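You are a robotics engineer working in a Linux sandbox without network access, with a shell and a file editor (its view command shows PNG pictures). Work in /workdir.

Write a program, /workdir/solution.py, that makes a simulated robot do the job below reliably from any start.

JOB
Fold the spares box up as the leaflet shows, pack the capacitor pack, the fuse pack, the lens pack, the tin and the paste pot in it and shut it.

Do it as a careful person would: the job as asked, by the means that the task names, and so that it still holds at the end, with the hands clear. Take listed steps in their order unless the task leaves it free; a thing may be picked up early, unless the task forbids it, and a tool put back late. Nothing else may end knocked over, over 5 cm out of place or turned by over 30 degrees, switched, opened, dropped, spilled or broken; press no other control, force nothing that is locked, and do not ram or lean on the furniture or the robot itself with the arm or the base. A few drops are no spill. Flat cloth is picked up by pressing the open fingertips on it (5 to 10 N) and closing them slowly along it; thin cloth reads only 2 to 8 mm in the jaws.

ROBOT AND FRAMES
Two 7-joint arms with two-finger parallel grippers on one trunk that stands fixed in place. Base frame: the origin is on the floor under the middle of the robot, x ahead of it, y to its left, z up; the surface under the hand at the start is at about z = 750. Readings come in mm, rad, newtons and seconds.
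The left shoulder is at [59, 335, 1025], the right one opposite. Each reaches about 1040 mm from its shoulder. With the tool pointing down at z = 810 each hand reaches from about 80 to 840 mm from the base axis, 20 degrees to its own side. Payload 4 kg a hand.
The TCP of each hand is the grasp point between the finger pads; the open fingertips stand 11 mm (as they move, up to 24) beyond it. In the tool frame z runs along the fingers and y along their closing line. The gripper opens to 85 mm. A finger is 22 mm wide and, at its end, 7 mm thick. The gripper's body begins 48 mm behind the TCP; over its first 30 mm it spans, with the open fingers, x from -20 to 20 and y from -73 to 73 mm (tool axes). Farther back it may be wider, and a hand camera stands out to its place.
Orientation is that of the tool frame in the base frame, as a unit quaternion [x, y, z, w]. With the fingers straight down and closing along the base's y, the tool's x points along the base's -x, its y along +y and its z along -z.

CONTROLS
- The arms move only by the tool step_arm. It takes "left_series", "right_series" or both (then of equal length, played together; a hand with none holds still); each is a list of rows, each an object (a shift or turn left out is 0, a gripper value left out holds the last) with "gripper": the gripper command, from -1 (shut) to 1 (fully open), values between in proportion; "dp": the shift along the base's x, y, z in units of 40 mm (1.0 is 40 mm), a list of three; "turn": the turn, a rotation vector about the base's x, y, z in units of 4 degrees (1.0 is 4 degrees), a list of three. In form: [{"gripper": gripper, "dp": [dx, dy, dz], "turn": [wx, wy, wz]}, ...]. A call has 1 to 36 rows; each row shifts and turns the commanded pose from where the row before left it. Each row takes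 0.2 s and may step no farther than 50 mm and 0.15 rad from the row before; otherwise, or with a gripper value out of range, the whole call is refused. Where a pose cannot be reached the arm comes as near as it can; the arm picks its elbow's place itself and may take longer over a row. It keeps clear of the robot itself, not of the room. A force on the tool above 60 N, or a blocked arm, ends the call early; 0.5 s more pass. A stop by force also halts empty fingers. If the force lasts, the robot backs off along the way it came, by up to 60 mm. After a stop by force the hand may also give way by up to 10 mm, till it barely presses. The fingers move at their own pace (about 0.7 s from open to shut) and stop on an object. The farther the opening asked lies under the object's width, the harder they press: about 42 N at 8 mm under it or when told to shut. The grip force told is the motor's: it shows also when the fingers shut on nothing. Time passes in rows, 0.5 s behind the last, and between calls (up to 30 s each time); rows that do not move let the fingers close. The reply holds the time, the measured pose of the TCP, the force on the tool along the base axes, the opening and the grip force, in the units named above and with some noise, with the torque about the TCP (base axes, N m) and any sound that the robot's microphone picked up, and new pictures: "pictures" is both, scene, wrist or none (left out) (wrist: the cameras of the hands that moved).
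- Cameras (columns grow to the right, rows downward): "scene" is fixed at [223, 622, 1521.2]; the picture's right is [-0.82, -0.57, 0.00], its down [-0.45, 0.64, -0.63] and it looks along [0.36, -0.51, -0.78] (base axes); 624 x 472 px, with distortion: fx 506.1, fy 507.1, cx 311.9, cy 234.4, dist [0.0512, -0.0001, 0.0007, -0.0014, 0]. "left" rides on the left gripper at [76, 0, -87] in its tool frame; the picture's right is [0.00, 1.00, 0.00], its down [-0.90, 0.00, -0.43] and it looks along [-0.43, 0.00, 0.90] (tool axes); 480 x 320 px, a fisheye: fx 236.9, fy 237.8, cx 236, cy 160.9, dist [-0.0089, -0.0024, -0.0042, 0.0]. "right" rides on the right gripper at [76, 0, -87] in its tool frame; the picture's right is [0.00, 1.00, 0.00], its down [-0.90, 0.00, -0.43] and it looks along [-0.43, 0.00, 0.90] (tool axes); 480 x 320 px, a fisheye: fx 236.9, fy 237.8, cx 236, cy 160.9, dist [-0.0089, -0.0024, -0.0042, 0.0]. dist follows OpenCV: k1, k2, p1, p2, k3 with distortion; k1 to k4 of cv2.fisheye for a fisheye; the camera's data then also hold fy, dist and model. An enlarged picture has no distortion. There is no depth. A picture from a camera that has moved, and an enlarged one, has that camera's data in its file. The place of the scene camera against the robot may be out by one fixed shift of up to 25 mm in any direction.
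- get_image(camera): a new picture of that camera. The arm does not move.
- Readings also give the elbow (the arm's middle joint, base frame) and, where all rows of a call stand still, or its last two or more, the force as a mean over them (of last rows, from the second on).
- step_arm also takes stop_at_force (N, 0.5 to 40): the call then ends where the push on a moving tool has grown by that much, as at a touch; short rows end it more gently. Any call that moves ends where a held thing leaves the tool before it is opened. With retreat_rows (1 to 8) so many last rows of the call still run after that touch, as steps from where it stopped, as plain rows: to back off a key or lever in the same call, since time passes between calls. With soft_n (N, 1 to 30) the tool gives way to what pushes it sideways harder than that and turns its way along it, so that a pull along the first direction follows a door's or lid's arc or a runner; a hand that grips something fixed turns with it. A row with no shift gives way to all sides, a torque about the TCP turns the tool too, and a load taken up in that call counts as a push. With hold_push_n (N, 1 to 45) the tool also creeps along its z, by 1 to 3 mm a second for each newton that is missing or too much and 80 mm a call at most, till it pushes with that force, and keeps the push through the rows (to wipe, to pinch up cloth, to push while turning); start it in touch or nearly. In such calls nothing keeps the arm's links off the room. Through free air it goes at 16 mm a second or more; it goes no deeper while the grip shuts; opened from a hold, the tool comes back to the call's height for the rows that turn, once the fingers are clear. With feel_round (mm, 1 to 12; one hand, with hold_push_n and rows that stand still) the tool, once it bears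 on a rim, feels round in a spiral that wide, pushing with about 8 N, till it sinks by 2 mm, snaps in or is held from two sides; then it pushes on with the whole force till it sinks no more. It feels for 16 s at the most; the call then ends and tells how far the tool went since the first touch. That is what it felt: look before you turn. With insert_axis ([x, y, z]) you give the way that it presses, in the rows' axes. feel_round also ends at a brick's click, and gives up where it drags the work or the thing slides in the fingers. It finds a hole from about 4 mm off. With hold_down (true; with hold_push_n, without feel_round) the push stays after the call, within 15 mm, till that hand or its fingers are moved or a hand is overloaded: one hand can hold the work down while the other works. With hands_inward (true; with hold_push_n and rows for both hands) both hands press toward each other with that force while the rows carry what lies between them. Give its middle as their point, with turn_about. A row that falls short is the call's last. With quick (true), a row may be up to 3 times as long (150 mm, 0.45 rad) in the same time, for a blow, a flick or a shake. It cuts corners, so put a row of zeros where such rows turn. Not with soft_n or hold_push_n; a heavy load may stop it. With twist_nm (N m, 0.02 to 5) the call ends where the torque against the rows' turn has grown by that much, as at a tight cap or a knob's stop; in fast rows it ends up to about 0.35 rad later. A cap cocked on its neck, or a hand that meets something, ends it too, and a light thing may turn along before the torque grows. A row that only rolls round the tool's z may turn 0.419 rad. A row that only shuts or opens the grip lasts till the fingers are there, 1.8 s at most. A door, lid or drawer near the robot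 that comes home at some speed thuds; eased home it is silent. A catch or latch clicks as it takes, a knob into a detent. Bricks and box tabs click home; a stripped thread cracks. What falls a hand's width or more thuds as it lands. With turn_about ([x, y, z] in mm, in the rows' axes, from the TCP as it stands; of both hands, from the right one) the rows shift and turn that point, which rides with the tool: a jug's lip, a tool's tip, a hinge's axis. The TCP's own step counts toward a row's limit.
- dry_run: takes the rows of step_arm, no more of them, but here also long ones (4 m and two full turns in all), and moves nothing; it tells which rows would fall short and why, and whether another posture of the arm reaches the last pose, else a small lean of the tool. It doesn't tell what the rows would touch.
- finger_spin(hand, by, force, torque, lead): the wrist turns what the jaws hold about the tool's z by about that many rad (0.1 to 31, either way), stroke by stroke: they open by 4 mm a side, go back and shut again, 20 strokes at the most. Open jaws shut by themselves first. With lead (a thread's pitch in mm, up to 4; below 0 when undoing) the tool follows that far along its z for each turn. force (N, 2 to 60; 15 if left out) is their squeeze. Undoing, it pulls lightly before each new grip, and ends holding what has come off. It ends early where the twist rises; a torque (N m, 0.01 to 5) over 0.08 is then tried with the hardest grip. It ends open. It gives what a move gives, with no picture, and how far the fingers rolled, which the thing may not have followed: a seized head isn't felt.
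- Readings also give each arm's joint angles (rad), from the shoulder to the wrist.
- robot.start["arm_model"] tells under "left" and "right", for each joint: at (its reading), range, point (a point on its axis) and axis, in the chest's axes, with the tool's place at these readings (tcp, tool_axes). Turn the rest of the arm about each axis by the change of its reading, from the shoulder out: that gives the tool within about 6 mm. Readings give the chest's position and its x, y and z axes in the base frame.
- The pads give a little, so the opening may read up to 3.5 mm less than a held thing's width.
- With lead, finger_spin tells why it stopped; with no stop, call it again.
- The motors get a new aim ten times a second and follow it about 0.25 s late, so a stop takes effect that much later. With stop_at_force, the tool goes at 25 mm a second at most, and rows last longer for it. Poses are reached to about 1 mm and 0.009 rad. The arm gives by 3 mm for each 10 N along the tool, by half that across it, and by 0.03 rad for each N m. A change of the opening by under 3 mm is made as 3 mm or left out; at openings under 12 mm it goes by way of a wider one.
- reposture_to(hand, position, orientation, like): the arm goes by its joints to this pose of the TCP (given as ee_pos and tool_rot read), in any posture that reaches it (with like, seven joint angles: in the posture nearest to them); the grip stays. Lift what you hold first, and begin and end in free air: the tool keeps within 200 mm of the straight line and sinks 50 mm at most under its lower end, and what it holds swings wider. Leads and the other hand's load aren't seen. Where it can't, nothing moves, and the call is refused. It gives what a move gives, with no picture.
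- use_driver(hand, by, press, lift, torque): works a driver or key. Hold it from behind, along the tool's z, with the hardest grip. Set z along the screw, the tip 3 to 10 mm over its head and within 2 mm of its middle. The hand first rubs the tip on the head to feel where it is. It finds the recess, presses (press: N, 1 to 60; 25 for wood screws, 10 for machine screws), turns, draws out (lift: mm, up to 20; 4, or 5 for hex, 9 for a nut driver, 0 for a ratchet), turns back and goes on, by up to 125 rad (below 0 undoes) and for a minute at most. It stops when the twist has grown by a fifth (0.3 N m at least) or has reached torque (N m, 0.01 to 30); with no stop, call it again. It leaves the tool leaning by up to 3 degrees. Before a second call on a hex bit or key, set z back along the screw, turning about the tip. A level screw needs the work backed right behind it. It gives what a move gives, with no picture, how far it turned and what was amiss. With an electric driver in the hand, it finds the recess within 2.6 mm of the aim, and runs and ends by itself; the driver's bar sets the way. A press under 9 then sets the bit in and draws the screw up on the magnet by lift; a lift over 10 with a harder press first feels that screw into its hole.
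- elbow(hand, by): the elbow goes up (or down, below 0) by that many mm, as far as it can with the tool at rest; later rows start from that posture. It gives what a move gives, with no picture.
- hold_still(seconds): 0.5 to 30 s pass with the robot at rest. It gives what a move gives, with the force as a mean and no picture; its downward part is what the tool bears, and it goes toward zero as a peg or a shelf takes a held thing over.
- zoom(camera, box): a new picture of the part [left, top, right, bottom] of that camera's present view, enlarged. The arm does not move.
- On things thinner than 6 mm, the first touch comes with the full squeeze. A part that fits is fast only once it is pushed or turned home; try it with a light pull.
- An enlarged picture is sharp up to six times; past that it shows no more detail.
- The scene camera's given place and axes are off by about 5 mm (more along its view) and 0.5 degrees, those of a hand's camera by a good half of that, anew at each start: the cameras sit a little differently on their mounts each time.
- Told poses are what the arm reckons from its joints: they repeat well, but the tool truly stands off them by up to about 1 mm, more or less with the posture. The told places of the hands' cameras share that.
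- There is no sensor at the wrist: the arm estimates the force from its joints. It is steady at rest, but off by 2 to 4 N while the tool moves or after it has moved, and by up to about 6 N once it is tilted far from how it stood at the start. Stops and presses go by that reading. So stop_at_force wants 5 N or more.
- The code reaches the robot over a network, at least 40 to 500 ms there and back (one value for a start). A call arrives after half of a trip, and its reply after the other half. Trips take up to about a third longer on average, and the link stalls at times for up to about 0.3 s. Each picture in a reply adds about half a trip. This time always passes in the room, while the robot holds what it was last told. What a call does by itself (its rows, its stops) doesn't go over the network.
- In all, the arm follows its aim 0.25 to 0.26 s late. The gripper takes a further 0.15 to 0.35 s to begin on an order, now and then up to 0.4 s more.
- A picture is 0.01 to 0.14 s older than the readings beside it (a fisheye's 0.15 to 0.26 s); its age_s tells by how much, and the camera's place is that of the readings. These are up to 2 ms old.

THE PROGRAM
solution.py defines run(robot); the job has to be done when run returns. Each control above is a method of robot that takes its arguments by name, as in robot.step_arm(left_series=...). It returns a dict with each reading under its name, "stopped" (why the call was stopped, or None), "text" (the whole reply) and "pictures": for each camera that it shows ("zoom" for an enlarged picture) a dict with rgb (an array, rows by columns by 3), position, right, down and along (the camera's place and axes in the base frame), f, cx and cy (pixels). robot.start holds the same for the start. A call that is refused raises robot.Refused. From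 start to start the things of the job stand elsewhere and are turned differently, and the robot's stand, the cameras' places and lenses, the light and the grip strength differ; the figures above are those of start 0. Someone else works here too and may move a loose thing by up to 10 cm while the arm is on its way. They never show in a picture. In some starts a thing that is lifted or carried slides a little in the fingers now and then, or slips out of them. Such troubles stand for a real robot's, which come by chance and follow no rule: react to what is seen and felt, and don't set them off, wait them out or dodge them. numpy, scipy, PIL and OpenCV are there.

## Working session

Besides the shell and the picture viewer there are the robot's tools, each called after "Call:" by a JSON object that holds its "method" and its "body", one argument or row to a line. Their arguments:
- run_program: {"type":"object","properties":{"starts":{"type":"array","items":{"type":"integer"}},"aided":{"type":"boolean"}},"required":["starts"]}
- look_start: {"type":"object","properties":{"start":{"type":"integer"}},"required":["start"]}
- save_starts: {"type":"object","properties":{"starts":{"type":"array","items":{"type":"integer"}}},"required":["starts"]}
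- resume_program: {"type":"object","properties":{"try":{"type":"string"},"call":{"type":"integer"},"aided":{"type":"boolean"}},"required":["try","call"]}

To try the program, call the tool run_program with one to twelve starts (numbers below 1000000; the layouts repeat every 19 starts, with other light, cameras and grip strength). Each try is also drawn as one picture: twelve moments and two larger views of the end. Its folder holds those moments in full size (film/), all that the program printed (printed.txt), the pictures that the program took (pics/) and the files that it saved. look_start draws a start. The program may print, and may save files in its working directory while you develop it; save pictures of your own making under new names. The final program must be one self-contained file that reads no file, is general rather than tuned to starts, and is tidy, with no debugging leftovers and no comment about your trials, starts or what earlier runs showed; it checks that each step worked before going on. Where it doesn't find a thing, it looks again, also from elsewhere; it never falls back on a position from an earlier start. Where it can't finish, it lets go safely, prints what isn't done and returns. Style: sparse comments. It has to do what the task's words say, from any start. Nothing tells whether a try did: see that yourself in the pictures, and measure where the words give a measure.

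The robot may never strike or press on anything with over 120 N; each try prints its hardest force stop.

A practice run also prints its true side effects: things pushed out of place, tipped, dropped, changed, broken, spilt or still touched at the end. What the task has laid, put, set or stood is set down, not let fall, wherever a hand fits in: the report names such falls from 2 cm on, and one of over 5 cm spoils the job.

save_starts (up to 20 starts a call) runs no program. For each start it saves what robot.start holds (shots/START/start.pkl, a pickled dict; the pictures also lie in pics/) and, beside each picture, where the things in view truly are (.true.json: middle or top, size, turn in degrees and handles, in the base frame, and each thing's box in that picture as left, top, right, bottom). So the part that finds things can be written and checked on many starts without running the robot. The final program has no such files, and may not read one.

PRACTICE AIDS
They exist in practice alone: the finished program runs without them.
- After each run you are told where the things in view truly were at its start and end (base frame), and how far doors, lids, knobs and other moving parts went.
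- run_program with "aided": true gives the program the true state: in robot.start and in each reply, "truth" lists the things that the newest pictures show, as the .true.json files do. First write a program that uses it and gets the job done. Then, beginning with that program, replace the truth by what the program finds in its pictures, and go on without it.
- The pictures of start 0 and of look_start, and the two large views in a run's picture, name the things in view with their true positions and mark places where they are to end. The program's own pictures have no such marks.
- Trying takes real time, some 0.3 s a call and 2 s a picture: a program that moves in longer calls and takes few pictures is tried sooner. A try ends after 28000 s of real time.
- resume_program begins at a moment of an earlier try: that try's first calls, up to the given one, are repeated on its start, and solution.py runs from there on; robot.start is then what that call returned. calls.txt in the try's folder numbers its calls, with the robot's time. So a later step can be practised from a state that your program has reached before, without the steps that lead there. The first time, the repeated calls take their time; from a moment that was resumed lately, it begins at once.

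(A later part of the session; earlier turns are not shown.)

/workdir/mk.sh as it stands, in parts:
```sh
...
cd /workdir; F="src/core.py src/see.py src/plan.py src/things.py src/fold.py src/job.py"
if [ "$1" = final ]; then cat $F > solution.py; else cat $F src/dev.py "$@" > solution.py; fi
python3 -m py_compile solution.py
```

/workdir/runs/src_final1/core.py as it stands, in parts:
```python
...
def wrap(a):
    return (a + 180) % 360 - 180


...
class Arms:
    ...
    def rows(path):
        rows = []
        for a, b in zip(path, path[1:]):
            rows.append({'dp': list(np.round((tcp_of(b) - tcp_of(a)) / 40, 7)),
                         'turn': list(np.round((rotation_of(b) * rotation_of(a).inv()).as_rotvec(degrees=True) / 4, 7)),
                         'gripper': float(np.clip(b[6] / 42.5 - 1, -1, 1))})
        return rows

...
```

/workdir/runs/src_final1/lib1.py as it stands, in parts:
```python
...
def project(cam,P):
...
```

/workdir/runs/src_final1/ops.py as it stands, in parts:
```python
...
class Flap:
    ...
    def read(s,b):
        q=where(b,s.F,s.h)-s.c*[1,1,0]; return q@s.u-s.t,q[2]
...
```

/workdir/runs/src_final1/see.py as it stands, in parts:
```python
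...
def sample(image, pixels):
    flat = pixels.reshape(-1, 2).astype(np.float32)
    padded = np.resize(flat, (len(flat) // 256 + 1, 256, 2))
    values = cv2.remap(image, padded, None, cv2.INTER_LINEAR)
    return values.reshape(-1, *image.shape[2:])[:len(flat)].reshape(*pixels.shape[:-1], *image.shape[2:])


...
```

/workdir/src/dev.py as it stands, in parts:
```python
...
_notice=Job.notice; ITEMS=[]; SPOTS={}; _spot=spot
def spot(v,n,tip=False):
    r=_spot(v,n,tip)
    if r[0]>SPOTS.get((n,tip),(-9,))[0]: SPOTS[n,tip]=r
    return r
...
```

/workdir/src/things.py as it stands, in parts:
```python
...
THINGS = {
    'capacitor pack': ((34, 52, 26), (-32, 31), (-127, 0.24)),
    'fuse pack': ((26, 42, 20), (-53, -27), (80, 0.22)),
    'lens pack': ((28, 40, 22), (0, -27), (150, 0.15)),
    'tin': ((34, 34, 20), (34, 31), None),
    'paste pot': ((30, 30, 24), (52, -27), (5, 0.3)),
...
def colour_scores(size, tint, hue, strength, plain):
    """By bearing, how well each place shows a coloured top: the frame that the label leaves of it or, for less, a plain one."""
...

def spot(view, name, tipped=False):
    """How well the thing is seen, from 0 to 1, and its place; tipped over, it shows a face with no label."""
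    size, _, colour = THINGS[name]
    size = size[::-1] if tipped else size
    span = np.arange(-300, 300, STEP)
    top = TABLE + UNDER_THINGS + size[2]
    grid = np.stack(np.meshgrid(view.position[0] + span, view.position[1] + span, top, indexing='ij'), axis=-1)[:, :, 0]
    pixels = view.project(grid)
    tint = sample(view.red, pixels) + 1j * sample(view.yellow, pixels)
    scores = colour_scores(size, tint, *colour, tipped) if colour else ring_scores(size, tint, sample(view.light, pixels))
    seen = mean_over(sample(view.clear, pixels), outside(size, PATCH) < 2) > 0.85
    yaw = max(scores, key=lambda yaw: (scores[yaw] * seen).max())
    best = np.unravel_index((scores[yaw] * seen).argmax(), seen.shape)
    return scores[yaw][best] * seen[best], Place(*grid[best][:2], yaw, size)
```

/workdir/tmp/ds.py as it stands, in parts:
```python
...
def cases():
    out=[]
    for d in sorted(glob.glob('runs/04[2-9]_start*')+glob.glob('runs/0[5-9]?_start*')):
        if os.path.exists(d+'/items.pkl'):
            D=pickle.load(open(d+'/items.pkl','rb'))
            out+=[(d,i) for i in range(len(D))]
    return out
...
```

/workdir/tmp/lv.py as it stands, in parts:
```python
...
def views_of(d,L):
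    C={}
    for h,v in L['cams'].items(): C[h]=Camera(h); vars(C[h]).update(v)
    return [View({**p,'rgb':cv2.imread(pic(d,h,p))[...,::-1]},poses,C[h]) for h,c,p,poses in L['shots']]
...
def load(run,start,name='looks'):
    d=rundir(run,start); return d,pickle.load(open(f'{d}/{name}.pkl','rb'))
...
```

```bash
cd /workdir; cat src/see.py; cat tmp/ds2.py; cat exp/tip.py; cat tmp/res.py
```

```text
# ---------------------------------------------------------------- the blank, in its own frame: x along the front, y toward the lid

BASE_X, BASE_Y, WALL, THICK = 101.5, 71.5, 45.0, 3.0
LID_END, TUCK = 249.5, 37.0


def strip(y0, y1, half0, half1):
    return [(-half0, y0), (half0, y0), (half1, y1), (-half1, y1)]


INNER_EDGE = [(96, -165), (74, -165), (73, -168), (40, -168), (39, -165)]
# name: parent, a point of the crease, the bearing from the crease into the panel, outline
PANELS = {
    'base': ('table', (0, 71.5), -90, strip(-BASE_Y, BASE_Y, BASE_X, BASE_X)),
    'front wall': ('base', (0, -71.5), -90, strip(-71.5, -116.5, 102.5, 102.5)),
    'wall top': ('front wall', (0, -116.5), -90, strip(-116.5, -123.3, 98, 98)),
    'inner wall': ('wall top', (0, -123.3), -90, [(98.5, -123.3), *INNER_EDGE, *[(-x, y) for x, y in INNER_EDGE[::-1]], (-98.5, -123.3)]),
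    'back wall': ('base', (0, 71.5), 90, strip(71.5, 116.5, 101.5, 101.5)),
    'lid': ('back wall', (0, 116.5), 90, strip(116.5, LID_END, 97, 97)),
    'flap': ('lid', (0, LID_END), 90, strip(LID_END, LID_END + TUCK, 92, 80.5)),
}
for _side in (-1, 1):
    for _name, _parent, _crease, _out, _outline in (
            ('side', 'base', (101.5, 0), 90 - 90 * _side, [(101.5, -68.5), (146.5, -68.5), (146.5, 68.5), (101.5, 68.5)]),
            ('front ear', ('side', _side), (124, -68), -90, [(104.5, -68), (144.5, -68), (144.5, -106), (135, -126), (104.5, -126)]),
            ('back ear', ('side', _side), (124, 68), 90, [(104.5, 68), (144.5, 68), (144.5, 102), (135, 121.5), (104.5, 121.5)]),
            ('wing', 'lid', (97, 214), 90 - 90 * _side,
             [(97, 123), (105, 124), (115, 133), (125, 148), (133.5, 163), (133.5, 229), (97, 245)])):
        PANELS[_name, _side] = (_parent, (_side * _crease[0], _crease[1]), _out, [(_side * x, y) for x, y in _outline])


def along_outline(outline, step=9):
    """Points along an outline, and the direction of the outline at each."""
    corners = np.array([(*p, THICK / 2) for p in outline])
    points, directions = [], []
    for a, b in zip(corners, np.roll(corners, -1, axis=0)):
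        length = np.linalg.norm(b - a)
        count = int(np.ceil(length / step))
        points += [a + (b - a) * (i + 0.5) / count for i in range(count)]
        directions += [(b - a) / length] * count
    return np.array(points), np.array(directions)


OUTLINES = {name: along_outline(panel[3]) for name, panel in PANELS.items()}


def placements(frame, angles):
    """For each panel, the matrix and offset that take its flat points into the room."""
    placed = {'table': (frame.axes, frame.origin)}
    for name, (parent, crease, out, _) in PANELS.items():
        axes, origin = placed[parent]
        hinge = np.array([*crease, THICK / 2])
        fold = cv2.Rodrigues(heading(out - 90) * np.radians(angles.get(name, 0)))[0]
        placed[name] = (axes @ fold, origin + axes @ (hinge - fold @ hinge))
    return placed


def carry(placement, points):
    return points @ placement[0].T + placement[1]


# ---------------------------------------------------------------- pictures

MOUNT = np.array([76.3, 0, -86])
PAD_HEEL = np.array([11, 0, -36.6])
MAT, CELL = 410.0, 5.0
MAP_X, MAP_Y = np.arange(60, 1000, CELL), np.arange(-560, 720, CELL)


def sample(image, pixels):
    flat = pixels.reshape(-1, 2).astype(np.float32)
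    padded = np.resize(flat, (len(flat) // 256 + 1, 256, 2))
    values = cv2.remap(image, padded, None, cv2.INTER_LINEAR)
    return values.reshape(-1, *image.shape[2:])[:len(flat)].reshape(*pixels.shape[:-1], *image.shape[2:])


def ramp(value, zero, one):
    return np.clip((value - zero) / (one - zero), 0, 1)


def tints(rgb, blur):
    """How much redder than green, how much greener than blue, and how bright each pixel is."""
    level = np.log(cv2.GaussianBlur(rgb, (0, 0), blur) + 3)
    return level[..., 0] - level[..., 1], level[..., 1] - level[..., 2], np.exp(level[..., 1])


class Camera:
    """What has been learnt of a hand camera: its error of place and its colour cast."""

    def __init__(self, hand):
        self.hand = hand
        self.error = np.zeros(6)
        self.gain = self.heel = None

    def balance(self, pictures):
        rgb = np.vstack([p['rgb'] for p in pictures]).astype(np.float32)
        red, yellow, light = tints(rgb, 1.5)
        lit = (light > 0.5 * np.percentile(light, 95)) & (rgb.max(axis=2) < 250)
        pale = lit & (np.abs(red - 0.08) < 0.2) & (np.abs(yellow - 0.06) < 0.17)
        white = np.median(rgb[pale], axis=0) if pale.sum() > 2000 else np.ones(3, np.float32)
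        self.gain = white[1] / white

    def find_heel(self, pictures):
        """The pixel where the gap between the shut pads ends: a mark whose place on the tool is known."""
        light = np.log(np.mean([p['rgb'] for p in pictures], axis=(0, 3)) + 10).astype(np.float32)
        pads = np.zeros((21, 33), np.float32)
        pads[:14, 3:30], pads[:14, 15:18] = 1, [0.6, 0, 0.6]
        left, top = int(pictures[0]['cx']) - 50, int(pictures[0]['cy']) + 25
        match = cv2.matchTemplate(light[top:top + 80, left:left + 100], cv2.GaussianBlur(pads, (0, 0), 0.8), cv2.TM_CCOEFF_NORMED)
        _, score, _, corner = cv2.minMaxLoc(cv2.resize(match, None, fx=8, fy=8, interpolation=cv2.INTER_CUBIC))
        self.heel = (np.array(corner) - 3.5) / 8 + [left + 16, top + 13.5] if score > 0.6 else None


class View:
    def __init__(self, picture, poses, camera):
        self.camera = camera
        hand = poses[camera.hand]
        self.position = tcp_of(hand) + rotation_of(hand).apply(MOUNT)
        self.axes = np.array([picture[key] for key in ('right', 'down', 'along')], float)
        self.focus = np.array([picture['f'], picture['fy']])
        self.centre = np.array([picture['cx'], picture['cy']])
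        self.lens = [*picture['dist'][3::-1], 1]
        self.rgb = picture['rgb'].astype(np.float32) * camera.gain
        self.red, self.yellow, self.light = tints(self.rgb, 1.0)
        self.card = (ramp(self.yellow - 0.7 * self.red, 0.04, 0.11) * ramp(self.red, 0.03, 0.08) * ramp(self.red, 0.45, 0.35)
                     * ramp(self.yellow, 0.95, 0.75) * ramp(self.light, 20, 35))
        self.clear = self.unhidden(poses)
        lit = self.light[(self.card > 0.5) & (self.clear > 0)]
        self.trust = self.clear * ramp(self.light / (np.percentile(lit, 70) if len(lit) else 1), 0.3, 0.45)
        self.heel = hand[:3] + rotation_of(hand).apply(PAD_HEEL)

    def project(self, points, error=None):
        error = self.camera.error if error is None else error
        d = ((points - self.position) @ self.axes.T - error[:3]) @ cv2.Rodrigues(np.radians(error[3:]))[0]
        off = np.hypot(d[..., 0], d[..., 1]) + 1e-9
        angle = np.arctan2(off, d[..., 2])
        angle = np.where(angle < 1.3, angle * np.polyval(self.lens, angle ** 2), angle)
        return self.centre + self.focus * d[..., :2] * (angle / off)[..., None]

    def unhidden(self, poses):
        mask = np.zeros(self.light.shape, np.uint8)
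        cv2.circle(mask, tuple(int(c) for c in self.centre), int(0.97 * self.focus[0]), 1, -1)
        mask[:2], mask[-2:], mask[:, :2], mask[:, -2:] = 0, 0, 0, 0
        for hand in HANDS:
            centres, radii = balls(hand, poses[hand])
            for pixel, distance, radius in zip(self.project(centres), np.linalg.norm(centres - self.position, axis=1), radii):
                if distance > 1.8 * radius:
                    cv2.circle(mask, (int(pixel[0]), int(pixel[1])), int(1.1 * self.focus[0] * np.arcsin(radius / distance)), 0, -1)
        return mask.astype(np.float32)

    def shadow(self, placed):
        """The pixels that the card covers when its panels lie as placed."""
        mask = np.zeros(self.light.shape, np.uint8)
        for name, (points, _) in OUTLINES.items():
            for face in (-THICK / 2, THICK / 2):
                cv2.fillPoly(mask, [(self.project(carry(placed[name], points + face * UP)) * 16).astype(np.int32)], 1, shift=4)
        return mask.astype(np.float32)

    def edges(self, placed, reach):
        """Points of the card's silhouette, each with its normal and the pixel where that edge is seen."""
        shadow, found, expected = self.shadow(placed), {}, 0
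        steps = np.arange(-reach - 3, reach + 3.1, 0.5)
        for name, (points, directions) in OUTLINES.items():
            at = self.project(carry(placed[name], points))
            normal = (self.project(carry(placed[name], points + directions)) - at) @ [[0, 1], [-1, 0]]
            normal /= np.linalg.norm(normal, axis=1, keepdims=True) + 1e-9
            normal *= np.sign(np.sum(normal * (at - at.mean(axis=0)), axis=1, keepdims=True))
            top = np.sum((self.project(carry(placed[name], points + THICK / 2 * UP)) - at) * normal, axis=1)
            points = points + np.where(top > 0, 0.5, -0.2)[:, None] * THICK * UP
            at = self.project(carry(placed[name], points))
            line = at[:, None] + steps[:, None] * normal[:, None]
            covered = sample(shadow, line)
            keep = ((covered[:, steps >= 3].max(axis=1) < 0.5) & (covered[:, np.abs(steps + 2.5) < 1].min(axis=1) > 0.5)
                    & (sample(self.clear, line).min(axis=1) > 0.99))
            if not keep.any():
                continue
            expected += keep.sum()
            card, colour = sample(self.card, line[keep]), sample(self.rgb, line[keep])
            drop = card[:, :-12] - card[:, 12:]
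            slope = np.linalg.norm(colour[:, 7:-5] - colour[:, 5:-7], axis=2)
            peak = np.argmax(slope * (drop > 0.5), axis=1)
            near = np.abs(np.arange(slope.shape[1]) - peak[:, None]) <= 3
            weight = near * slope ** 2 + 1e-9
            offset = weight @ steps[6:-6] / weight.sum(axis=1)
            seen = drop[np.arange(len(peak)), peak] > 0.5
            if seen.any():
                found[name] = (points[keep][seen], normal[keep][seen], (at[keep] + offset[:, None] * normal[keep])[seen])
        return found, expected


def mosaic(views, image_of, height, unseen):
    """A map of the table's plane at that height, as the mean over the views."""
    grid = np.stack([*np.meshgrid(MAP_X, MAP_Y, indexing='ij'), np.full((len(MAP_X), len(MAP_Y)), TABLE + height)], axis=-1)
    total, weight = 1e-3 * unseen, 1e-3
    for view in views:
        pixels = view.project(grid)
        steep = ((view.position[2] - TABLE) / np.linalg.norm(grid - view.position, axis=2)) ** 4 * sample(view.clear, pixels)
        total, weight = total + steep * sample(image_of(view).astype(np.float32), pixels), weight + steep
    return total / weight


def search(views, angles, yaws):
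    """Of the poses at which the card's panels lie on card-coloured pixels, the one whose silhouette fits best."""
    placed = placements(WORLD, angles)
    points = np.vstack([carry(placed[name], p[::3] + 0.08 * (p.mean(axis=0) - p[::3])) for name, (p, _) in OUTLINES.items()])
    heights = np.round((points[:, 2] - TABLE) / 14) * 14
    layers = {h: np.pad(cv2.blur(mosaic(views, lambda v: v.card, h, 0.6), (2, 2)), 70).astype(np.float32) for h in set(heights)}
    found = []
    for yaw in yaws:
        cells = np.round(turn_z(yaw).apply(points)[:, :2] / CELL).astype(int) + 70
        score = sum(layers[h][i:i + len(MAP_X), j:j + len(MAP_Y)] for h, (i, j) in zip(heights, cells)) / len(points)
        i, j = np.unravel_index(score.argmax(), score.shape)
        found.append((score[i, j], MAP_X[i], MAP_Y[j], yaw))
    likely = [Frame(*max(found[first:first + 16])[1:]) for first in range(0, len(found), 16)]
    return max(likely, key=lambda frame: fit(views, frame, angles)[2])


def fit(views, frame, angles, cameras=(), reaches=(12, 6, 3), drift=8):
    """Fits the pose, the folded creases and the cameras' errors to the silhouettes.

    Returns the pose, the angles and the share of the silhouette that was found where it then belongs."""
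    start = np.concatenate([frame.origin[:2], [frame.yaw], list(angles.values()), *[c.error for c in cameras]])
    doubt = np.concatenate([[drift, drift, drift / 3], [4] * len(angles), [3, 3, 6, 0.3, 0.3, 0.3] * len(cameras)])

    def unpack(x):
        errors = dict(zip(cameras, x[3 + len(angles):].reshape(-1, 6)))
        return Frame(*x[:3]), dict(zip(angles, x[3:])), errors

    def misses(x):
        frame, angles, errors = unpack(x)
        placed, parts = placements(frame, angles), [np.zeros(0)]
        for view, (found, _) in zip(views, edges):
            if found:
                points = np.vstack([carry(placed[name], edge[0]) for name, edge in found.items()])
                normals, pixels = (np.vstack([edge[k] for edge in found.values()]) for k in (1, 2))
                parts.append(np.sum((view.project(points, errors.get(view.camera)) - pixels) * normals, axis=1))
        return np.concatenate(parts)

    def strains(x):
        errors = unpack(x)[2]
        heels = [(np.mean([v.project(v.heel, errors[c]) for v in views if v.camera is c], axis=0) - c.heel) / 0.2
                 for c in cameras if c.heel is not None]
        return np.concatenate([(x - start) / doubt, *heels])

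    def linearised(function, x):
        value = function(x)
        return value, np.array([(function(x + step) - value) / 0.05 for step in 0.05 * np.eye(len(x))])

    x = start.copy()
    for reach in reaches:
        edges = [view.edges(placements(*unpack(x)[:2]), reach) for view in views]
        for _ in range(3):
            (miss, slopes), (strain, springs) = linearised(misses, x), linearised(strains, x)
            weighted = slopes / (1 + (miss / (0.3 * reach)) ** 2)
            x = x - np.linalg.solve(weighted @ slopes.T + springs @ springs.T, weighted @ miss + springs @ strain)
        for camera, error in unpack(x)[2].items():
            camera.error = error
    return *unpack(x)[:2], np.sum(np.abs(misses(x)) < 2) / max(40, sum(count for _, count in edges))


def likeliest(views, frame, angles, choices):
    """The angles, as expected or changed by one of the choices, at which the card best covers what is card-coloured."""
    def cover(choice):
        placed = placements(frame, {**angles, **choice})
        surprise = sum(abs(angle - angles.get(name, 0)) for name, angle in choice.items())
        return sum(np.sum((v.card - 0.5) * v.trust * v.shadow(placed)) for v in views) - 2 * surprise

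    return {**angles, **max([{}, *choices], key=cover)}


def interpret(views, frame, angles, doubts, **options):
    """As fit; each doubt is a list of ways that some of the creases may stand, and only these get new angles."""
    if doubts:
        frame = fit(views, frame, angles, **options)[0]
    for choices in doubts:
        angles = likeliest(views, frame, angles, choices)
    frame, fitted, share = fit(views, frame, angles, **options)
    return frame, {**angles, **{name: fitted.get(name, 0) for choices in doubts for name in choices[0]}}, share


def sweep(name, low, high):
    return [{name: angle} for angle in range(low, high + 1, 7)]


def on_table(view):
    pale = (np.abs(view.red) < 0.12) & (np.abs(view.yellow) < 0.16) & (view.clear > 0)
    return pale & (view.light / np.percentile(view.light[pale], 80) + view.yellow > 0.6) if pale.any() else pale


def on_mat(view):
    return (np.abs(view.red - 0.22) < 0.11) & (np.abs(view.yellow - 0.14) < 0.13) & (view.card < 0.3) & (view.light > 25)


def cells_of(points):
    return (np.clip(np.round((points[..., 0] - MAP_X[0]) / CELL), 0, len(MAP_X) - 1).astype(int),
            np.clip(np.round((points[..., 1] - MAP_Y[0]) / CELL), 0, len(MAP_Y) - 1).astype(int))


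class Room:
    """Maps of the distance to the nearest thing on the table (gap), and to that or to the table's near edge (free).

    The leaflet stands behind the mat and is as pale as the table, so nothing beyond the mat's far edge counts as free."""

    def __init__(self, views, frame, angles):
        def distance(blocked):
            return CELL * (cv2.distanceTransform(1 - blocked, cv2.DIST_L2, 5) - cv2.distanceTransform(blocked, cv2.DIST_L2, 5))

        mat = mosaic(views, on_mat, 0, 0)
        blank = mosaic(views, lambda v: cv2.dilate(v.shadow(placements(frame, angles)), np.ones((9, 9))), 0, 0)
        blocked = cv2.medianBlur(np.uint8((mat + mosaic(views, on_table, 0, 0) < 0.5) & (blank < 0.5)), 3)
        blocked = cv2.morphologyEx(blocked, cv2.MORPH_OPEN, np.ones((3, 3)))
        blocked = cv2.morphologyEx(blocked, cv2.MORPH_CLOSE, cv2.getStructuringElement(cv2.MORPH_ELLIPSE, (15, 15)))  # labels are pale too
        rows = np.flatnonzero(cv2.morphologyEx(np.uint8(mat > 0.7), cv2.MORPH_OPEN, np.ones((4, 4))).sum(axis=1) > 5)
        self.far = MAP_X[rows[-1]] if len(rows) else MAP_X[-1]
        blocked[MAP_X > self.far + 30] = 1
        self.free = distance(blocked)
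        blocked[MAP_X < self.far - MAT] = 0
        self.gap = distance(blocked)
exec(open('/workdir/tmp/ds.py').read().split("def evaluate")[0])
src=open('src/things.py').read()

NAMES=[n for n in THINGS if THINGS[n][2]]
def ev(case):
    d,i=case; L=pickle.load(open(d+'/items.pkl','rb'))[i]; rows=[]
    for k,v in enumerate(views_of(d,L)):
        for n in NAMES:
            q,f=spot(v,n,True); t=L['truth'].get(n)
            e=np.linalg.norm(f.origin[:2]-t['centre'][:2]) if t else 999
            lying=bool(t) and t.get('tilt',0)>45
            vis=False
            if lying:
                P=np.array([[t['centre'][0]+a,t['centre'][1]+b,778.] for a in (-18,18) for b in (-18,18)])
                vis=sample(v.clear,v.project(P)).min()>.9
            rows.append((d[5:],i,k,n,float(q),float(e),lying,vis,float(spot(v,n)[0]) if lying else 0))
    return rows
if __name__=='__main__':
    C=cases(); C=[c for j,c in enumerate(C) if '061_start14' in c[0] or j%int(sys.argv[2])==0]; print(len(C))
    with mp.Pool() as p: rows=sum(p.map(ev,C),[])
    for n in NAMES:
        R=[r for r in rows if r[3]==n]
        print(n,'lying:',['%.2f/%.0f/u%.2f'%(r[4],r[5],r[8]) for r in R if r[7]])
        print('    false:',[(r[0],r[1],round(r[4],2)) for r in sorted([r for r in R if r[5]>45],key=lambda r:-r[4])[:6]])
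class Done(Exception): pass
def tip_over(self, name):
    """experiment: lay the thing on its side"""
    A=self.arms; self.seek(name); grip=self.plan_grip(name)[0]
    A.travel({RIGHT: moved(at_height(grip, TABLE + HOVER), -20 * heading(grip[3]))}, 100); self.notice(self.look(RIGHT))
    p=self.places[name]; w,l,h=p.size; best=None
    for turn in (90,270) if not is_round(p.size) else range(0,360,30):
        cam=p.yaw+turn
        a=pose(p.world(12*UP),cam,18*heading(cam),l+14); b=pose(p.world((w/2+3)*UP+0),cam,-50*heading(cam),0)
        m=min(ease(RIGHT,unwind(RIGHT,a)),ease(RIGHT,unwind(RIGHT,b)),self.comfort(RIGHT,b),self.comfort(RIGHT,a),440+posture(RIGHT,b)[1][1],(430+wrist_of(b)[1]))
        if best is None or m>best[0]: best=(m,a,b)
    m,a,b=best; say('  tip',name,'margin %.0f'%m)
    if m<-5: return
    A.travel({RIGHT:moved(a,30*UP)},HOVER); A.go(RIGHT,a,speed=5,stop_at_force=10); A.grip(RIGHT,0)
    g=A.goal[RIGHT]; b[2]=TABLE+UNDER_THINGS+w/2-2
    b=moved(b,(b[:3]-tcp_of(b))*[1,1,0]*0.3)
    A.go(RIGHT,moved(g,35*UP),moved(b,35*UP),speed=15,spin=6); A.go(RIGHT,b,speed=5,stop_at_force=6); A.grip(RIGHT,l+16)
    A.go(RIGHT,moved(A.goal[RIGHT],70*UP),speed=20); A.go(RIGHT,pose(p.world(110*UP),b[3],opening=l+16))
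    del self.places[name]
_steps=Job.steps
def _steps2(self):
    for i,s in enumerate(_steps(self)):
        yield s
        if i==0: yield 'x',partial(tipping,self)
def tipping(self):
    self.park(LEFT)
    for n in ('capacitor pack','fuse pack','lens pack'):
        try: tip_over(self,n)
        except Trouble as e: say('  tip trouble',e); self.let_go()
    self.places.clear()
    if SHORT:
        for lookout in LOOKOUTS[:3]+LOOKOUTS[4:]:
            self.arms.travel({RIGHT: lookout}, 150); self.notice(self.look(RIGHT))
        for n in ('capacitor pack','fuse pack','lens pack'):
            t=TRUTH[n]; say('  true',n,t['centre'],t.get('yaw'),t.get('tilt'))
            for z,back in ((75,20),(44,0)):
                cam=90
                self.arms.travel({RIGHT:pose(np.array([*t['centre'][:2],TABLE+z])-back*heading(cam),cam,opening=48)},HOVER); self.notice(self.look(RIGHT))
        for n in ('tin','paste pot'):
            if n in self.places:
                self.reach_for(n)
        raise Done
Job.steps=_steps2
_run=run
def run(robot):
    with suppress(Done): _run(robot)
SHORT=False
# res.py run start step -> exp/resume.py
import sys,pickle,base64,zlib,glob,numpy as np
run,start,step=map(int,sys.argv[1:4]); d='/workdir/runs/%03d_start%d'%(run,start)
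s=pickle.load(open(d+'/saved.pkl','rb'))[step]; s['room']=pickle.load(open(d+'/room.pkl','rb'))
open('/workdir/exp/resume.py','w').write("import base64,zlib\nSTATE['from']=%d; STATE['restore']=pickle.loads(zlib.decompress(base64.b64decode(%r)))\n"%(step,base64.b64encode(zlib.compress(pickle.dumps(s)))))
print('call',s['calls'])
```

```bash
cd /workdir; cat tmp/ds.py; cat tmp/iv.py; ls runs | grep 062; grep -h "   i" runs/062_start151/out.txt | head -30
```

```text
exec(open('/workdir/tmp/lv.py').read().split("if __name__")[0])
import multiprocessing as mp
def cases():
    out=[]
    for d in sorted(glob.glob('runs/04[2-9]_start*')+glob.glob('runs/0[5-9]?_start*')):
        if os.path.exists(d+'/items.pkl'):
            D=pickle.load(open(d+'/items.pkl','rb'))
            out+=[(d,i) for i in range(len(D))]
    return out
def evaluate(case,names=THINGS):
    d,i=case; L=pickle.load(open(d+'/items.pkl','rb'))[i]; rows=[]
    for k,v in enumerate(views_of(d,L)):
        for n in names:
            q,f=spot(v,n); t=L['truth'].get(n)
            if t is None: rows.append((d,i,k,n,q,np.nan,False,v.position[2]-TABLE,np.nan)); continue
            e=np.linalg.norm(f.origin[:2]-t['centre'][:2])
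            P=np.array([[t['centre'][0]+a,t['centre'][1]+b,775.] for a in (-20,20) for b in (-20,20)])
            vis=sample(v.clear,v.project(P)).min()>.9 and np.abs(v.position[:2]-t['centre'][:2]).max()<260
            rows.append((d,i,k,n,q,e,vis,v.position[2]-TABLE,wrap(2*(f.yaw-t['yaw']))/2))
    return rows
def summary(rows,names=THINGS):
    for n in names:
        R=[r for r in rows if r[3]==n]
        hit=np.array([r[4] for r in R if r[6] and r[5]<10]); miss=[r for r in R if r[6] and r[5]>=10]
        false=sorted([r for r in R if not r[5]<15],key=lambda r:-r[4])
        print('%-15s hits %d pct(0,1,5,50) %s  miss %d  false top %s  err95 %.1f yaw95 %.0f'%(n,len(hit),np.round(np.percentile(hit,[0,1,5,50]),2).tolist(),len(miss),['%.2f'%r[4] for r in false[:6]],np.percentile([r[5] for r in R if r[6] and r[5]<10],95),np.percentile([abs(r[8]) for r in R if r[6] and r[5]<10],95)))
        print('     weakest',[(r[0][5:],r[1],r[2],round(float(r[4]),2)) for r in sorted([r for r in R if r[6] and r[5]<10],key=lambda r:r[4])[:4]])
        print('     false  ',[(r[0][5:],r[1],r[2]) for r in false[:4]],' miss',[(r[0][5:],r[1],r[2],round(float(r[4]),2)) for r in miss[:4]])
if __name__=='__main__':
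    C=cases(); print(len(C))
    with mp.Pool() as p: rows=sum(p.map(evaluate,C),[])
    pickle.dump(rows,open('tmp/rows.pkl','wb')); summary(rows)
exec(open('/workdir/tmp/lv.py').read().split("if __name__")[0])
ims=[]
for a in sys.argv[1:]:
    run,start,i=map(int,a.split(':')); d,D=load(run,start,'items')
    for v in views_of(d,D[i])[:2]:
        im=cv2.resize(np.uint8((v.rgb[...,::-1]*(0.55+0.45*v.clear[...,None])).clip(0,255)),None,fx=1.3,fy=1.3,interpolation=cv2.INTER_CUBIC)
        for n in THINGS:
          for tip in (False,True)[:1+bool(THINGS[n][2])]:
            q,f=spot(v,n,tip); w,l,h=f.size; P=v.project(f.world([(a*l/2,b*w/2,3.5+h) for a,b in ((1,1),(1,-1),(-1,-1),(-1,1))]))*1.3
            if q>0.4: cv2.putText(im,'%s%s %.2f'%(n[:3],'~'*tip,q),(int(P[:,0].max()),int(P[:,1].mean())+12*tip),0,0.45,(0,255,255*tip),1); cv2.polylines(im,[P.astype(np.int32)],True,(0,255,255*tip),1)
        cv2.putText(im,a,(4,14),0,0.5,(0,255,255),1); ims.append(im)
grid(ims,3)
062_start134
062_start136
062_start138
062_start141
062_start143
062_start145
062_start147
062_start148
062_start150
062_start151
   i0 c22 cap 0.71 0,1 | fus 0.84 -1,-0 | fus~ 0.39 -4,12 | len 0.88 -1,-1 | len~ 0.59 -4,21 | tin 0.98 1,-0 | pas 0.85 -0,-0
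   i1 c25 cap 0.84 2,-0 | fus 0.75 1,-1 | len 0.83 1,0 | tin 0.98 1,-1 | pas 0.83 2,-1
   i2 c38 cap 0.50 -2,9 | cap~ 0.50 -3,-24 | fus 0.93 -0,-1 | len 0.32 -11,21 | tin 0.94 -0,-1 | pas 0.82 -1,-1
   i3 c49 cap 0.56 -1,3 | fus 0.38 5,-23 | fus~ 0.35 19,6 | len 0.90 1,0 | tin 0.93 2,-1 | pas 0.85 1,-1
   i4 c368 cap 0.51 1,-4 | fus 0.74 -0,-2 | len 0.79 1,-3 | tin 0.98 1,0 | pas 0.85 -0,0
   i5 c371 cap 0.51 0,-1 | fus 0.71 -1,-8 | len 0.76 1,-3 | tin 0.99 2,0 | pas 0.83 1,-1
   i6 c374 cap 0.48 -2,-1 | fus 0.68 0,-10 | len 0.76 2,-3 | tin 0.15  | pas 0.33 -22,13
   i7 c387 cap 0.34 -1,0 | fus 0.26  | len 0.00  | tin 0.05  | pas 0.02 
   i8 c414 cap 0.00  | fus 0.74 -0,-3 | len 0.78 3,-3 | tin 0.99 1,-0 | pas 0.85 -0,-0
   i9 c421 cap 0.33 -2,-0 | fus 0.31 63,446 | len 0.00  | tin 0.07  | pas 0.19 
   i10 c428 cap 0.00  | fus 0.73 1,-1 | len 0.60 1,-0 | tin 0.97 2,-0 | pas 0.81 -0,-1
   i11 c454 cap 0.00  | fus 0.73 1,-2 | len 0.77 1,-4 | tin 0.98 1,0 | pas 0.85 -0,0
   i12 c461 cap 0.33 -2,-0 | fus 0.32 58,458 | len 0.00  | tin 0.05  | pas 0.21 
   i13 c468 cap 0.00  | fus 0.74 -0,-0 | len 0.60 1,0 | tin 0.96 2,0 | pas 0.81 -0,-1
   i14 c493 cap 0.00  | fus 0.73 0,-2 | len 0.77 3,-3 | tin 0.96 1,1 | pas 0.84 0,1
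   i15 c499 cap 0.33 -1,1 | fus 0.32 63,447 | len 0.00  | tin 0.07  | pas 0.13 
   i16 c506 cap 0.00  | fus 0.73 1,0 | len 0.60 1,1 | tin 0.97 2,-1 | pas 0.80 -0,-0
```

```bash
cd /workdir; python3 - <<'E'
import re
s=open('src/things.py').read()
s=s.replace('''def spot(view, name, tipped=False):
    """How well the thing is seen, from 0 to 1, and its place; tipped over, it shows a face with no label."""
''','''def spot(view, name, tipped=False, plain=False):
    """How well the thing is seen, from 0 to 1, and its place; tipped over, it may show a plain face with no label."""
''')
s=s.replace("colour_scores(size, tint, *colour, tipped)","colour_scores(size, tint, *colour, plain)")
open('src/things.py','w').write(s)
s=open('src/dev.py').read()
s=s.replace('''def spot(v,n,tip=False):
    r=_spot(v,n,tip)
''','''def spot(v,n,tip=False,plain=False):
    r=_spot(v,n,tip,plain); tip=int(tip)+int(plain)
''')
open('src/dev.py','w').write(s)
E
head -12 tmp/lv.py
cat > tmp/ds3.py <<'E'
exec(open('/workdir/tmp/ds.py').read().split("def evaluate")[0])
NAMES=[n for n in THINGS if THINGS[n][2]]
def ev(case):
    d,i=case; L=pickle.load(open(d+'/items.pkl','rb'))[i]; rows=[]
    for k,v in enumerate(views_of(d,L)):
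        for n in NAMES:
            t=L['truth'].get(n); r=[spot(v,n,*w) for w in ((0,0),(1,0),(1,1))]
            e=[float(np.linalg.norm(f.origin[:2]-t['centre'][:2])) if t else 999 for q,f in r]
            ye=[float(wrap(2*(f.yaw-t['yaw']))/2) if t else 0 for q,f in r]
            lying=bool(t) and t.get('tilt',0)>45
            vis=False
            if t:
                P=np.array([[t['centre'][0]+a,t['centre'][1]+b,778.] for a in (-18,18) for b in (-18,18)])
                vis=bool(sample(v.clear,v.project(P)).min()>.9 and np.abs(v.position[:2]-t['centre'][:2]).max()<260)
            rows.append((d[5:],i,k,n,[float(q) for q,f in r],e,lying,vis,ye))
    return rows
if __name__=='__main__':
    C=cases(); C=[c for j,c in enumerate(C) if c[0][5:8] in('061','062') or j%4==0]; print(len(C))
    with mp.Pool() as p: rows=sum(p.map(ev,C),[])
    pickle.dump(rows,open('tmp/rows3.pkl','wb'))
E
nproc; time python3 tmp/ds3.py
```

```text
import os,sys,pickle,glob; os.makedirs('/workdir/tmp/m',exist_ok=True); os.chdir('/workdir')
for _f in ('core','see','plan','things'): exec(open(f'src/{_f}.py').read())
np.set_printoptions(precision=1,suppress=True,linewidth=200)
def rundir(run,start): return glob.glob('runs/%03d_start%d'%(run,start))[0]
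def views_of(d,L):
    C={}
    for h,v in L['cams'].items(): C[h]=Camera(h); vars(C[h]).update(v)
    return [View({**p,'rgb':cv2.imread(pic(d,h,p))[...,::-1]},poses,C[h]) for h,c,p,poses in L['shots']]
import json,functools
@functools.cache
def _index(d,h): return [(f[:-4]+'png',json.load(open(f))) for f in sorted(glob.glob(f'{d}/pics/*_{h}.json'))]
def pic(d,h,p): return min(_index(d,h),key=lambda e:np.abs(np.subtract(e[1]['position'],p['position'])).sum()+abs(e[1].get('age_s',0)-p.get('age_s',0))*10)[0]
2
451
Still running in the background as job /tmp/bash_jobs.1000/9156d1676fe8 (pid 13345).
```

```bash
cd /workdir; sed -n '/shut_lid/,$p' runs/062_start145/out.txt | cut -c1-260; cat tmp/lg.sh; ls runs/062_start145 runs/062_start145/film
```

```text
shut_lid s22 c416 t722 at [457. 142.] -40
   #38 c420 rl q0.93 mv [-1.5 -4.3] -0.5 err [ 0.5 -3.6] 0.1 iw 100/95 (0.2s)
  EASE -21 right at 0 of 1 shut_lid 1329
  EASE -24 right at 0 of 1 shut_lid 1331
  EASE -23 right at 1 of 4 shut_lid 1338
   #39 c438 lr q0.80,0.93 mv [0.9 8.2] -0.2 err [ 0.9 -0.3] -0.0 wt 80/86 iw 100/93 bw 86/86 l 78/79 f 86/88 (0.6s)
  TROUBLE c438: the lid did not stay shut
  ELBOW c454 right 75->58
   #40 c457 lrl q0.94,0.94,0.94 mv [ 0.5 -1. ] 0.1 err [ 1.3 -1.3] -0.1 wt 80/86 (2.5s)
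shut_lid s22 c457 t791 at [459. 145.] -40
   #41 c461 rl q0.94 mv [-0.5  1.5] -0.1 err [1.  0.1] -0.1 wt 80/86 iw 100/93 (0.2s)
  EASE -15 right at 0 of 1 shut_lid 1329
  EASE -21 right at 0 of 1 shut_lid 1331
  EASE -19 right at 1 of 4 shut_lid 1338
   #42 c479 lr q0.36,0.77 mv [1.  6.2] -0.6 err [0.9 0.8] -0.3 wt 80/86 iw 100/93 l 56/61 f 86/32 (0.6s)
  TROUBLE c479: the lid did not stay shut
  ELBOW c486 right 69->47
   #43 c498 lrl q0.69,0.68,0.69 mv [ 0.2 24.2] 0.2 err [ 1.1 25.1] -0.1 wt 80/86 bw 82/50 f 86/32 (2.5s)
shut_lid s22 c498 t862 at [480. 169.] -40
   #44 c502 rl q0.94 mv [ -1.3 -24.4] -0.3 err [0.  0.7] -0.4 wt 80/86 iw 100/93 f 86/32 (0.2s)
  EASE -0 right at 0 of 1 shut_lid 1331
   #45 c520 lr q0.72,0.87 mv [0.1 1.5] 0.2 err [0.7 7.2] -0.5 wt 80/86 iw 100/93 bw 73 l 26/54 f 86/37 w- 92/84 w+ 92/84 (0.5s)
  TROUBLE c520: the lid did not stay shut
  ELBOW c528 right 70->47
   #46 c540 lrl q0.87,0.87,0.87 mv [ 0.4 -8.6] 0.3 err [ 0.6 -1.5] -0.2 wt 80/86 bw 73/52 l 26/54 f 86/37 w- 92/84 w+ 92/84 (2.6s)
shut_lid s22 c540 t938 at [459. 145.] -40
   #47 c544 rl q0.90 mv [-0.4  3.7] -0.2 err [0.4 2.4] -0.2 wt 80/86 iw 100/93 l 26/54 f 86/37 (0.3s)
  EASE 2 right at 0 of 1 shut_lid 1329
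  EASE -11 right at 0 of 1 shut_lid 1331
  EASE -8 right at 1 of 4 shut_lid 1338
   #48 c562 lr q0.72,0.86 mv [-0.1 -0.6] 0.1 err [0.7 7.7] -0.4 wt 80/86 iw 100/93 l 27/54 f 86/36 w- 92/84 w+ 92/84 (0.5s)
  TROUBLE c562: the lid did not stay shut
#!/bin/bash
# lg.sh run start from to
grep -E '^c[0-9]+ ' /workdir/runs/$(printf %03d $1)_start$2/log.txt | awk -v a=$3 -v b=$4 '{n=substr($1,2)+0; if(n>=a&&n<=b) print}' | tr -s ' ' | sed 's/\[ /[/g' | if [ -n "$5" ]; then cat; else sed -E 's/ j\[[^]]*\]//g'; fi
runs/062_start145:
calls.txt
film
film.png
items.pkl
log.txt
looks.pkl
out.txt
pics
printed.txt
room.pkl
saved.pkl
solution.py

runs/062_start145/film:
00_0s.png
01_49s.png
02_78s.png
03_124s.png
04_156s.png
05_244s.png
06_308s.png
07_426s.png
08_525s.png
09_728s.png
10_860s.png
11_989s.png
```

```bash
cd /workdir; cat src/core.py
```

```text
"""Folds the spares box in the leaflet's order, packs the five spares in it and shuts it.

One hand holds the card down while the other works a crease; the hand cameras check each fold against a model of the blank.
Lengths are in mm, angles in degrees.
"""
import itertools
import re
from contextlib import suppress
from functools import partial

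import cv2
import numpy as np
from scipy.signal import fftconvolve
from scipy.spatial.transform import Rotation

LEFT, RIGHT = 'left', 'right'
HANDS = (LEFT, RIGHT)
OTHER = {LEFT: RIGHT, RIGHT: LEFT}
MIRROR = {LEFT: 1, RIGHT: -1}
TABLE = 750.0
UP = np.array([0.0, 0.0, 1.0])
DOWN = Rotation.from_quat([1, 0, 0, 0])
SHOULDER = {LEFT: np.array([59.0, 335.0, 1025.0]), RIGHT: np.array([59.0, -335.0, 1025.0])}
UPPER_ARM, FOREARM, WRIST_TO_TCP = 420.8, 314.4, 309.5
FINGER = 11.0  # half the width of a finger
GIVE = 0.6  # mm that a fingertip yields sideways for each newton


class Trouble(Exception):
    pass


def sin(a):
    return np.sin(np.radians(a))


def cos(a):
    return np.cos(np.radians(a))


def heading(a):
    return np.array([cos(a), sin(a), 0.0])


def bearing(v):
    return np.degrees(np.arctan2(v[1], v[0]))


def wrap(a):
    return (a + 180) % 360 - 180


def turn_z(a):
    return Rotation.from_euler('z', a, degrees=True)


class Frame:
    """A frame lying on the table."""

    def __init__(self, x, y, yaw):
        self.origin = np.array([x, y, TABLE], float)
        self.yaw = float(yaw)
        self.axes = turn_z(yaw).as_matrix()

    def world(self, q):
        return self.origin + np.asarray(q, float) @ self.axes.T

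    def local(self, p):
        return (np.asarray(p, float) - self.origin) @ self.axes

    def place(self, s):
        return np.array([*self.world(s[:3]), s[3] + self.yaw, *(self.axes[:2, :2] @ s[4:6]), s[6]])


WORLD = Frame(0, 0, 0)

# A hand pose is [fingertip x, y, z, bearing of its camera, lean of the hand along x, y, opening].


def tip_length(opening):
    return np.sqrt(57.5 ** 2 - (opening / 2 - 5.5) ** 2) - 33


def rotation_of(s):
    return Rotation.from_rotvec(np.radians([-s[5], s[4], 0])) * turn_z(s[3]) * DOWN


def tcp_of(s):
    return s[:3] - rotation_of(s).apply([0, 0, tip_length(s[6])])


def pose(point, camera=0, lean=(0, 0), opening=0.0):
    return np.array([*point, camera, lean[0], lean[1], opening], float)


def pose_of(point, rot, opening, near=0):
    up = -rot.apply(UP)
    lean = heading(bearing(up)) * np.degrees(np.arctan2(np.hypot(up[0], up[1]), up[2]))
    upright = Rotation.from_rotvec(np.radians([lean[1], -lean[0], 0])) * rot
    return pose(point, near + wrap(bearing(upright.apply([1, 0, 0])) - near), lean, opening)


def on_edge(point, camera, toward, lean, upper=False):
    """Shut fingers leaning toward a bearing, with the lower or the upper edge of their end at the point."""
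    half = FINGER * abs(cos(camera - toward)) + 4 * abs(sin(camera - toward))
    offset = half * (cos(lean) * heading(toward) - sin(lean) * UP)
    return pose(point + (offset if upper else -offset), camera, lean * heading(toward))


def moved(s, shift=(0, 0, 0), opening=None):
    s = s.copy()
    s[:3] += shift
    if opening is not None:
        s[6] = opening
    return s


def at_height(s, z):
    return moved(s, (z - s[2]) * UP)


def wrist_of(s):
    return tcp_of(s) - rotation_of(s).apply([0, 0, WRIST_TO_TCP])


def radial_of(hand, s):
    return bearing(wrist_of(s) - SHOULDER[hand])


def unwind(hand, s):
    """The same pose, its camera bearing counted on the turn that the wrist can make."""
    radial = radial_of(hand, s)
    return pose(s[:3], radial + wrap(s[3] - radial), s[4:6], s[6])


def rows_between(a, b, speed, spin):
    turn = abs(b[3] - a[3]) + np.linalg.norm(b[4:6] - a[4:6])
    return max(1, int(np.ceil(max(np.linalg.norm(tcp_of(b) - tcp_of(a)) / speed, turn / spin) - 1e-6)))


def posture(hand, s):
    """Joint angles in degrees and the elbow's place, with the elbow straight up."""
    d = wrist_of(s) - SHOULDER[hand]
    span = np.clip(np.linalg.norm(d), 120, UPPER_ARM + FOREARM - 0.1)
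    bend = np.degrees(np.arccos((span ** 2 - UPPER_ARM ** 2 - FOREARM ** 2) / (2 * UPPER_ARM * FOREARM)))
    tilt = np.degrees(np.arctan2(np.hypot(d[0], d[1]), d[2]) - np.arctan2(FOREARM * sin(bend), UPPER_ARM + FOREARM * cos(bend)))
    forearm = Rotation.from_euler('ZY', [bearing(d), tilt + bend], degrees=True)
    wrist = (forearm.inv() * rotation_of(s) * turn_z(180)).as_euler('ZYZ', degrees=True)
    elbow = SHOULDER[hand] + UPPER_ARM * (heading(bearing(d)) * sin(tilt) + UP * cos(tilt))
    return np.array([-bearing(d), tilt, 0, bend, *wrist]) * MIRROR[hand] ** np.arange(1, 8), elbow


# Balls round a finger: how far out from the tool's axis, how much farther for each mm of opening, how far behind the tip, radius.
FINGER_BALLS = np.array([(4, 0.5, 6, 14), (4, 0.5, 22, 14), (12, 0.5, 40, 20), (22, 0.5, 58, 22), (32, 0.35, 76, 23), (38, 0.1, 95, 23)])
BODY_BALLS = np.array([(80, 0, 129, 35), (50, 0, 140, 28)] + [(0, 0, back, 46) for back in range(130, 340, 40)], float)


def balls(hand, s):
    """Centres and radii of balls that cover the hand and its arm."""
    fingers = [(0, side * (out + gain * s[6]), back, radius) for out, gain, back, radius in FINGER_BALLS for side in (-1, 1)]
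    body = BODY_BALLS + [0, 0, tip_length(s[6]) - tip_length(0), 0]
    own = np.vstack([fingers, body])
    elbow, wrist = posture(hand, s)[1], wrist_of(s)
    arm = [wrist + t * (elbow - wrist) for t in np.linspace(0.17, 1, 6)] + [elbow + t * (SHOULDER[hand] - elbow) for t in (0.2, 0.4, 0.6)]
    return np.vstack([s[:3] + rotation_of(s).apply(own[:, :3] * [1, 1, -1]), arm]), np.concatenate([own[:, 3], [52] * len(arm)])


def clearance(poses):
    (a, ra), (b, rb) = (balls(h, poses[h]) for h in HANDS)
    return (np.linalg.norm(a[:, None] - b, axis=2) - ra[:, None] - rb).min()


def narrowest(ways):
    """The least clearance while both hands go through their lists of poses."""
    stages = np.array([ways[h] for h in HANDS]).transpose(1, 0, 2)
    return min(clearance(dict(zip(HANDS, a + t * (b - a)))) for a, b in zip(stages, stages[1:])
               for t in np.linspace(0, 1, 2 + int(np.abs(b - a).max() / 30)))


def ease(hand, s):
    """About how many mm a pose lies inside what the arm can do."""
    span = np.linalg.norm(wrist_of(s) - SHOULDER[hand])
    return min(700 - span, span - 260, 3 * (170 - abs(posture(hand, s)[0][6])), np.hypot(s[0], s[1]) - 270)


PARKED = {LEFT: pose((400, 490, TABLE + 250)), RIGHT: pose((440, -350, TABLE + 250))}


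class Arms:
    def __init__(self, robot):
        self.robot = robot
        self.settled = True
        self.reading = robot.start
        self.clicks = 0
        self.goal = {}
        for hand in HANDS:
            s = self.measured(hand, 0)
            roll = np.degrees(self.reading[hand + '_joint angles'][6])
            self.goal[hand] = self.measured(hand, radial_of(hand, s) - MIRROR[hand] * roll)

    def take(self, reply):
        if 'left_ee_pos' in reply:
            self.reading = reply
            self.clicks += ''.join(re.findall(r'heard:.*', reply['text'])).count('click')
        return reply

    def measured(self, hand, near=None):
        near = self.goal[hand][3] if near is None else near
        rot = Rotation.from_quat(self.reading[hand + '_tool_rot'])
        opening = float(np.clip(self.opening(hand), 0, 85))
        return pose_of(self.reading[hand + '_ee_pos'] + rot.apply(UP * tip_length(opening)), rot, opening, near)

    def opening(self, hand):
        return self.reading[hand + '_grip_width']

    def force(self, hand):
        return np.array(self.reading[hand + '_contact_force'], float)

    def resync(self, hand):
        s = self.measured(hand)
        tcp = tcp_of(s)
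        s[6] = self.goal[hand][6]
        self.goal[hand] = moved(s, tcp - tcp_of(s))

    def true_up(self, hand):
        """For a hand at rest in free air: a stop may have left it somewhere else than it was sent."""
        if np.linalg.norm(tcp_of(self.goal[hand]) - self.reading[hand + '_ee_pos']) > 2:
            self.resync(hand)

    def raise_elbow(self, hand):
        if np.linalg.norm(posture(hand, self.goal[hand])[1] - self.reading[hand + '_elbow']) > 55:
            with suppress(self.robot.Refused):
                self.take(self.robot.elbow(hand=hand, by=300))
                self.settled = False

    def reposture(self, hand, s):
        s = unwind(hand, s)
        with suppress(self.robot.Refused):
            self.take(self.robot.reposture_to(hand=hand, position=list(tcp_of(s)), orientation=list(rotation_of(s).as_quat()),
                                              like=list(np.radians(posture(hand, s)[0]))))
            self.goal[hand] = s
            self.true_up(hand)

    def unflip(self, hand):
        """A wrist that has passed through its straight pose may be bent the other way round, and is then soon at its limits."""
        roll, bend = np.degrees(self.reading[hand + '_joint angles'][4:6])
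        if abs(roll) > 100 and bend < -25:
            s = at_height(self.goal[hand], max(self.goal[hand][2], TABLE + 230))
            self.go(hand, s)
            self.reposture(hand, pose(s[:3], s[3], 30 * heading(bearing(SHOULDER[hand] - s[:3])), s[6]))

    def limber(self):
        """With the hands high up: takes shoulders and wrists away from their limits, and shuts the fingers."""
        ways = {}
        for hand in HANDS:
            swing, lift = np.degrees(self.reading[hand + '_joint angles'][:2])
            if abs(swing) > 85 or lift < -10:
                self.reposture(hand, moved(PARKED[hand], opening=self.goal[hand][6]))
            s = self.goal[hand]
            radial = radial_of(hand, s)
            ways[hand] = [pose(s[:3], np.clip(s[3], radial - 125, radial + 125))]
        self.move(ways)

    def move(self, ways, speed=40, spin=7.5, **options):
        """Takes each hand through its list of poses, at that many mm and degrees a row; tells whether a touch ended it."""
        count = max(len(way) for way in ways.values())
        ways = {h: [unwind(h, s) for s in way + way[-1:] * (count - len(way))] for h, way in ways.items()}
        done = misses = 0
        while True:
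            paths, progress = {h: [self.goal[h]] for h in ways}, [done]
            while progress[-1] < count and len(progress) <= 36:
                left = max(rows_between(paths[h][-1], ways[h][progress[-1]], speed, spin) for h in ways)
                for h, path in paths.items():
                    path.append(path[-1] + (ways[h][progress[-1]] - path[-1]) / left)
                progress.append(progress[-1] + (left == 1))
            series = {h + '_series': self.rows(path) for h, path in paths.items()}
            try:
                reply = self.take(self.robot.step_arm(**series, **options))
            except self.robot.Refused as refusal:
                raise Trouble(str(refusal)) from refusal
            self.settled = False
            short = {h: int(row) for h, row in re.findall(r'(left|right) hand out of reach[^\n]*?row (\d+)', reply['text'])}
            slip = [int(row) - 1 for row in re.findall(r'stopped in row (\d+)[^\n]*?left the tool', reply['text'])]
            last = min([*short.values(), *slip, len(progress) - 1])
            done, misses = progress[last], misses + bool(short or slip)
            self.goal.update({h: path[last] for h, path in paths.items()})
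            resting = {h: [self.goal[h]] for h in HANDS if h not in ways}
            for h in HANDS if reply['stopped'] else short:
                self.resync(h)
            if slip and resting:
                self.move(resting)  # a stop also slackens a hand that presses
            if misses > 3:
                raise Trouble('a pose is out of reach')
            stopped = reply['stopped'] and not slip
            if stopped and 'stop_at_force' not in options:
                raise Trouble(reply['stopped'])
            if stopped or done == count:
                return stopped

    @staticmethod
    def rows(path):
        rows = []
        for a, b in zip(path, path[1:]):
            rows.append({'dp': list(np.round((tcp_of(b) - tcp_of(a)) / 40, 7)),
                         'turn': list(np.round((rotation_of(b) * rotation_of(a).inv()).as_rotvec(degrees=True) / 4, 7)),
                         'gripper': float(np.clip(b[6] / 42.5 - 1, -1, 1))})
        return rows

    def go(self, hand, *way, **options):
        return self.move({hand: list(way)}, **options)

    def grip(self, hand, opening):
        """Moves the fingers alone and returns the opening that they reach."""
        s = self.goal[hand]
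        self.go(hand, moved(s, tcp_of(s) - tcp_of(moved(s, opening=opening)), opening))
        return self.opening(hand)

    def travel(self, targets, height):
        """Up, across and down; a hand that would be in the other's way waits at its parking place."""
        def aloft(hand, s):
            return unwind(hand, at_height(s, max(s[2], TABLE + height)))

        for hand in targets:
            self.unflip(hand)
        best = (-np.inf, None)
        for detour in ((), (LEFT,), (RIGHT,), HANDS):
            ways = {}
            for h, target in targets.items():
                start, end = aloft(h, self.goal[h]), aloft(h, target)
                middle = [PARKED[h]] * 2 if h in detour else [start, end]
                ways[h] = [start, *middle, end]
            gap = min(10, narrowest({h: ways.get(h, [self.goal[h]] * 4) for h in HANDS}))
            if gap > best[0] + 2:
                best = (gap, ways)
        self.move({h: [*way, targets[h]] for h, way in best[1].items()})
        for hand in targets:
            self.raise_elbow(hand)

    def wait(self, seconds):
        self.settled = True
        return self.take(self.robot.hold_still(seconds=seconds))

    def look(self, hand):
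        if not self.settled:
            self.wait(0.5)
        picture = self.take(self.robot.get_image(camera=hand))['pictures'][hand]
        return picture, {h: self.measured(h) for h in HANDS}
```

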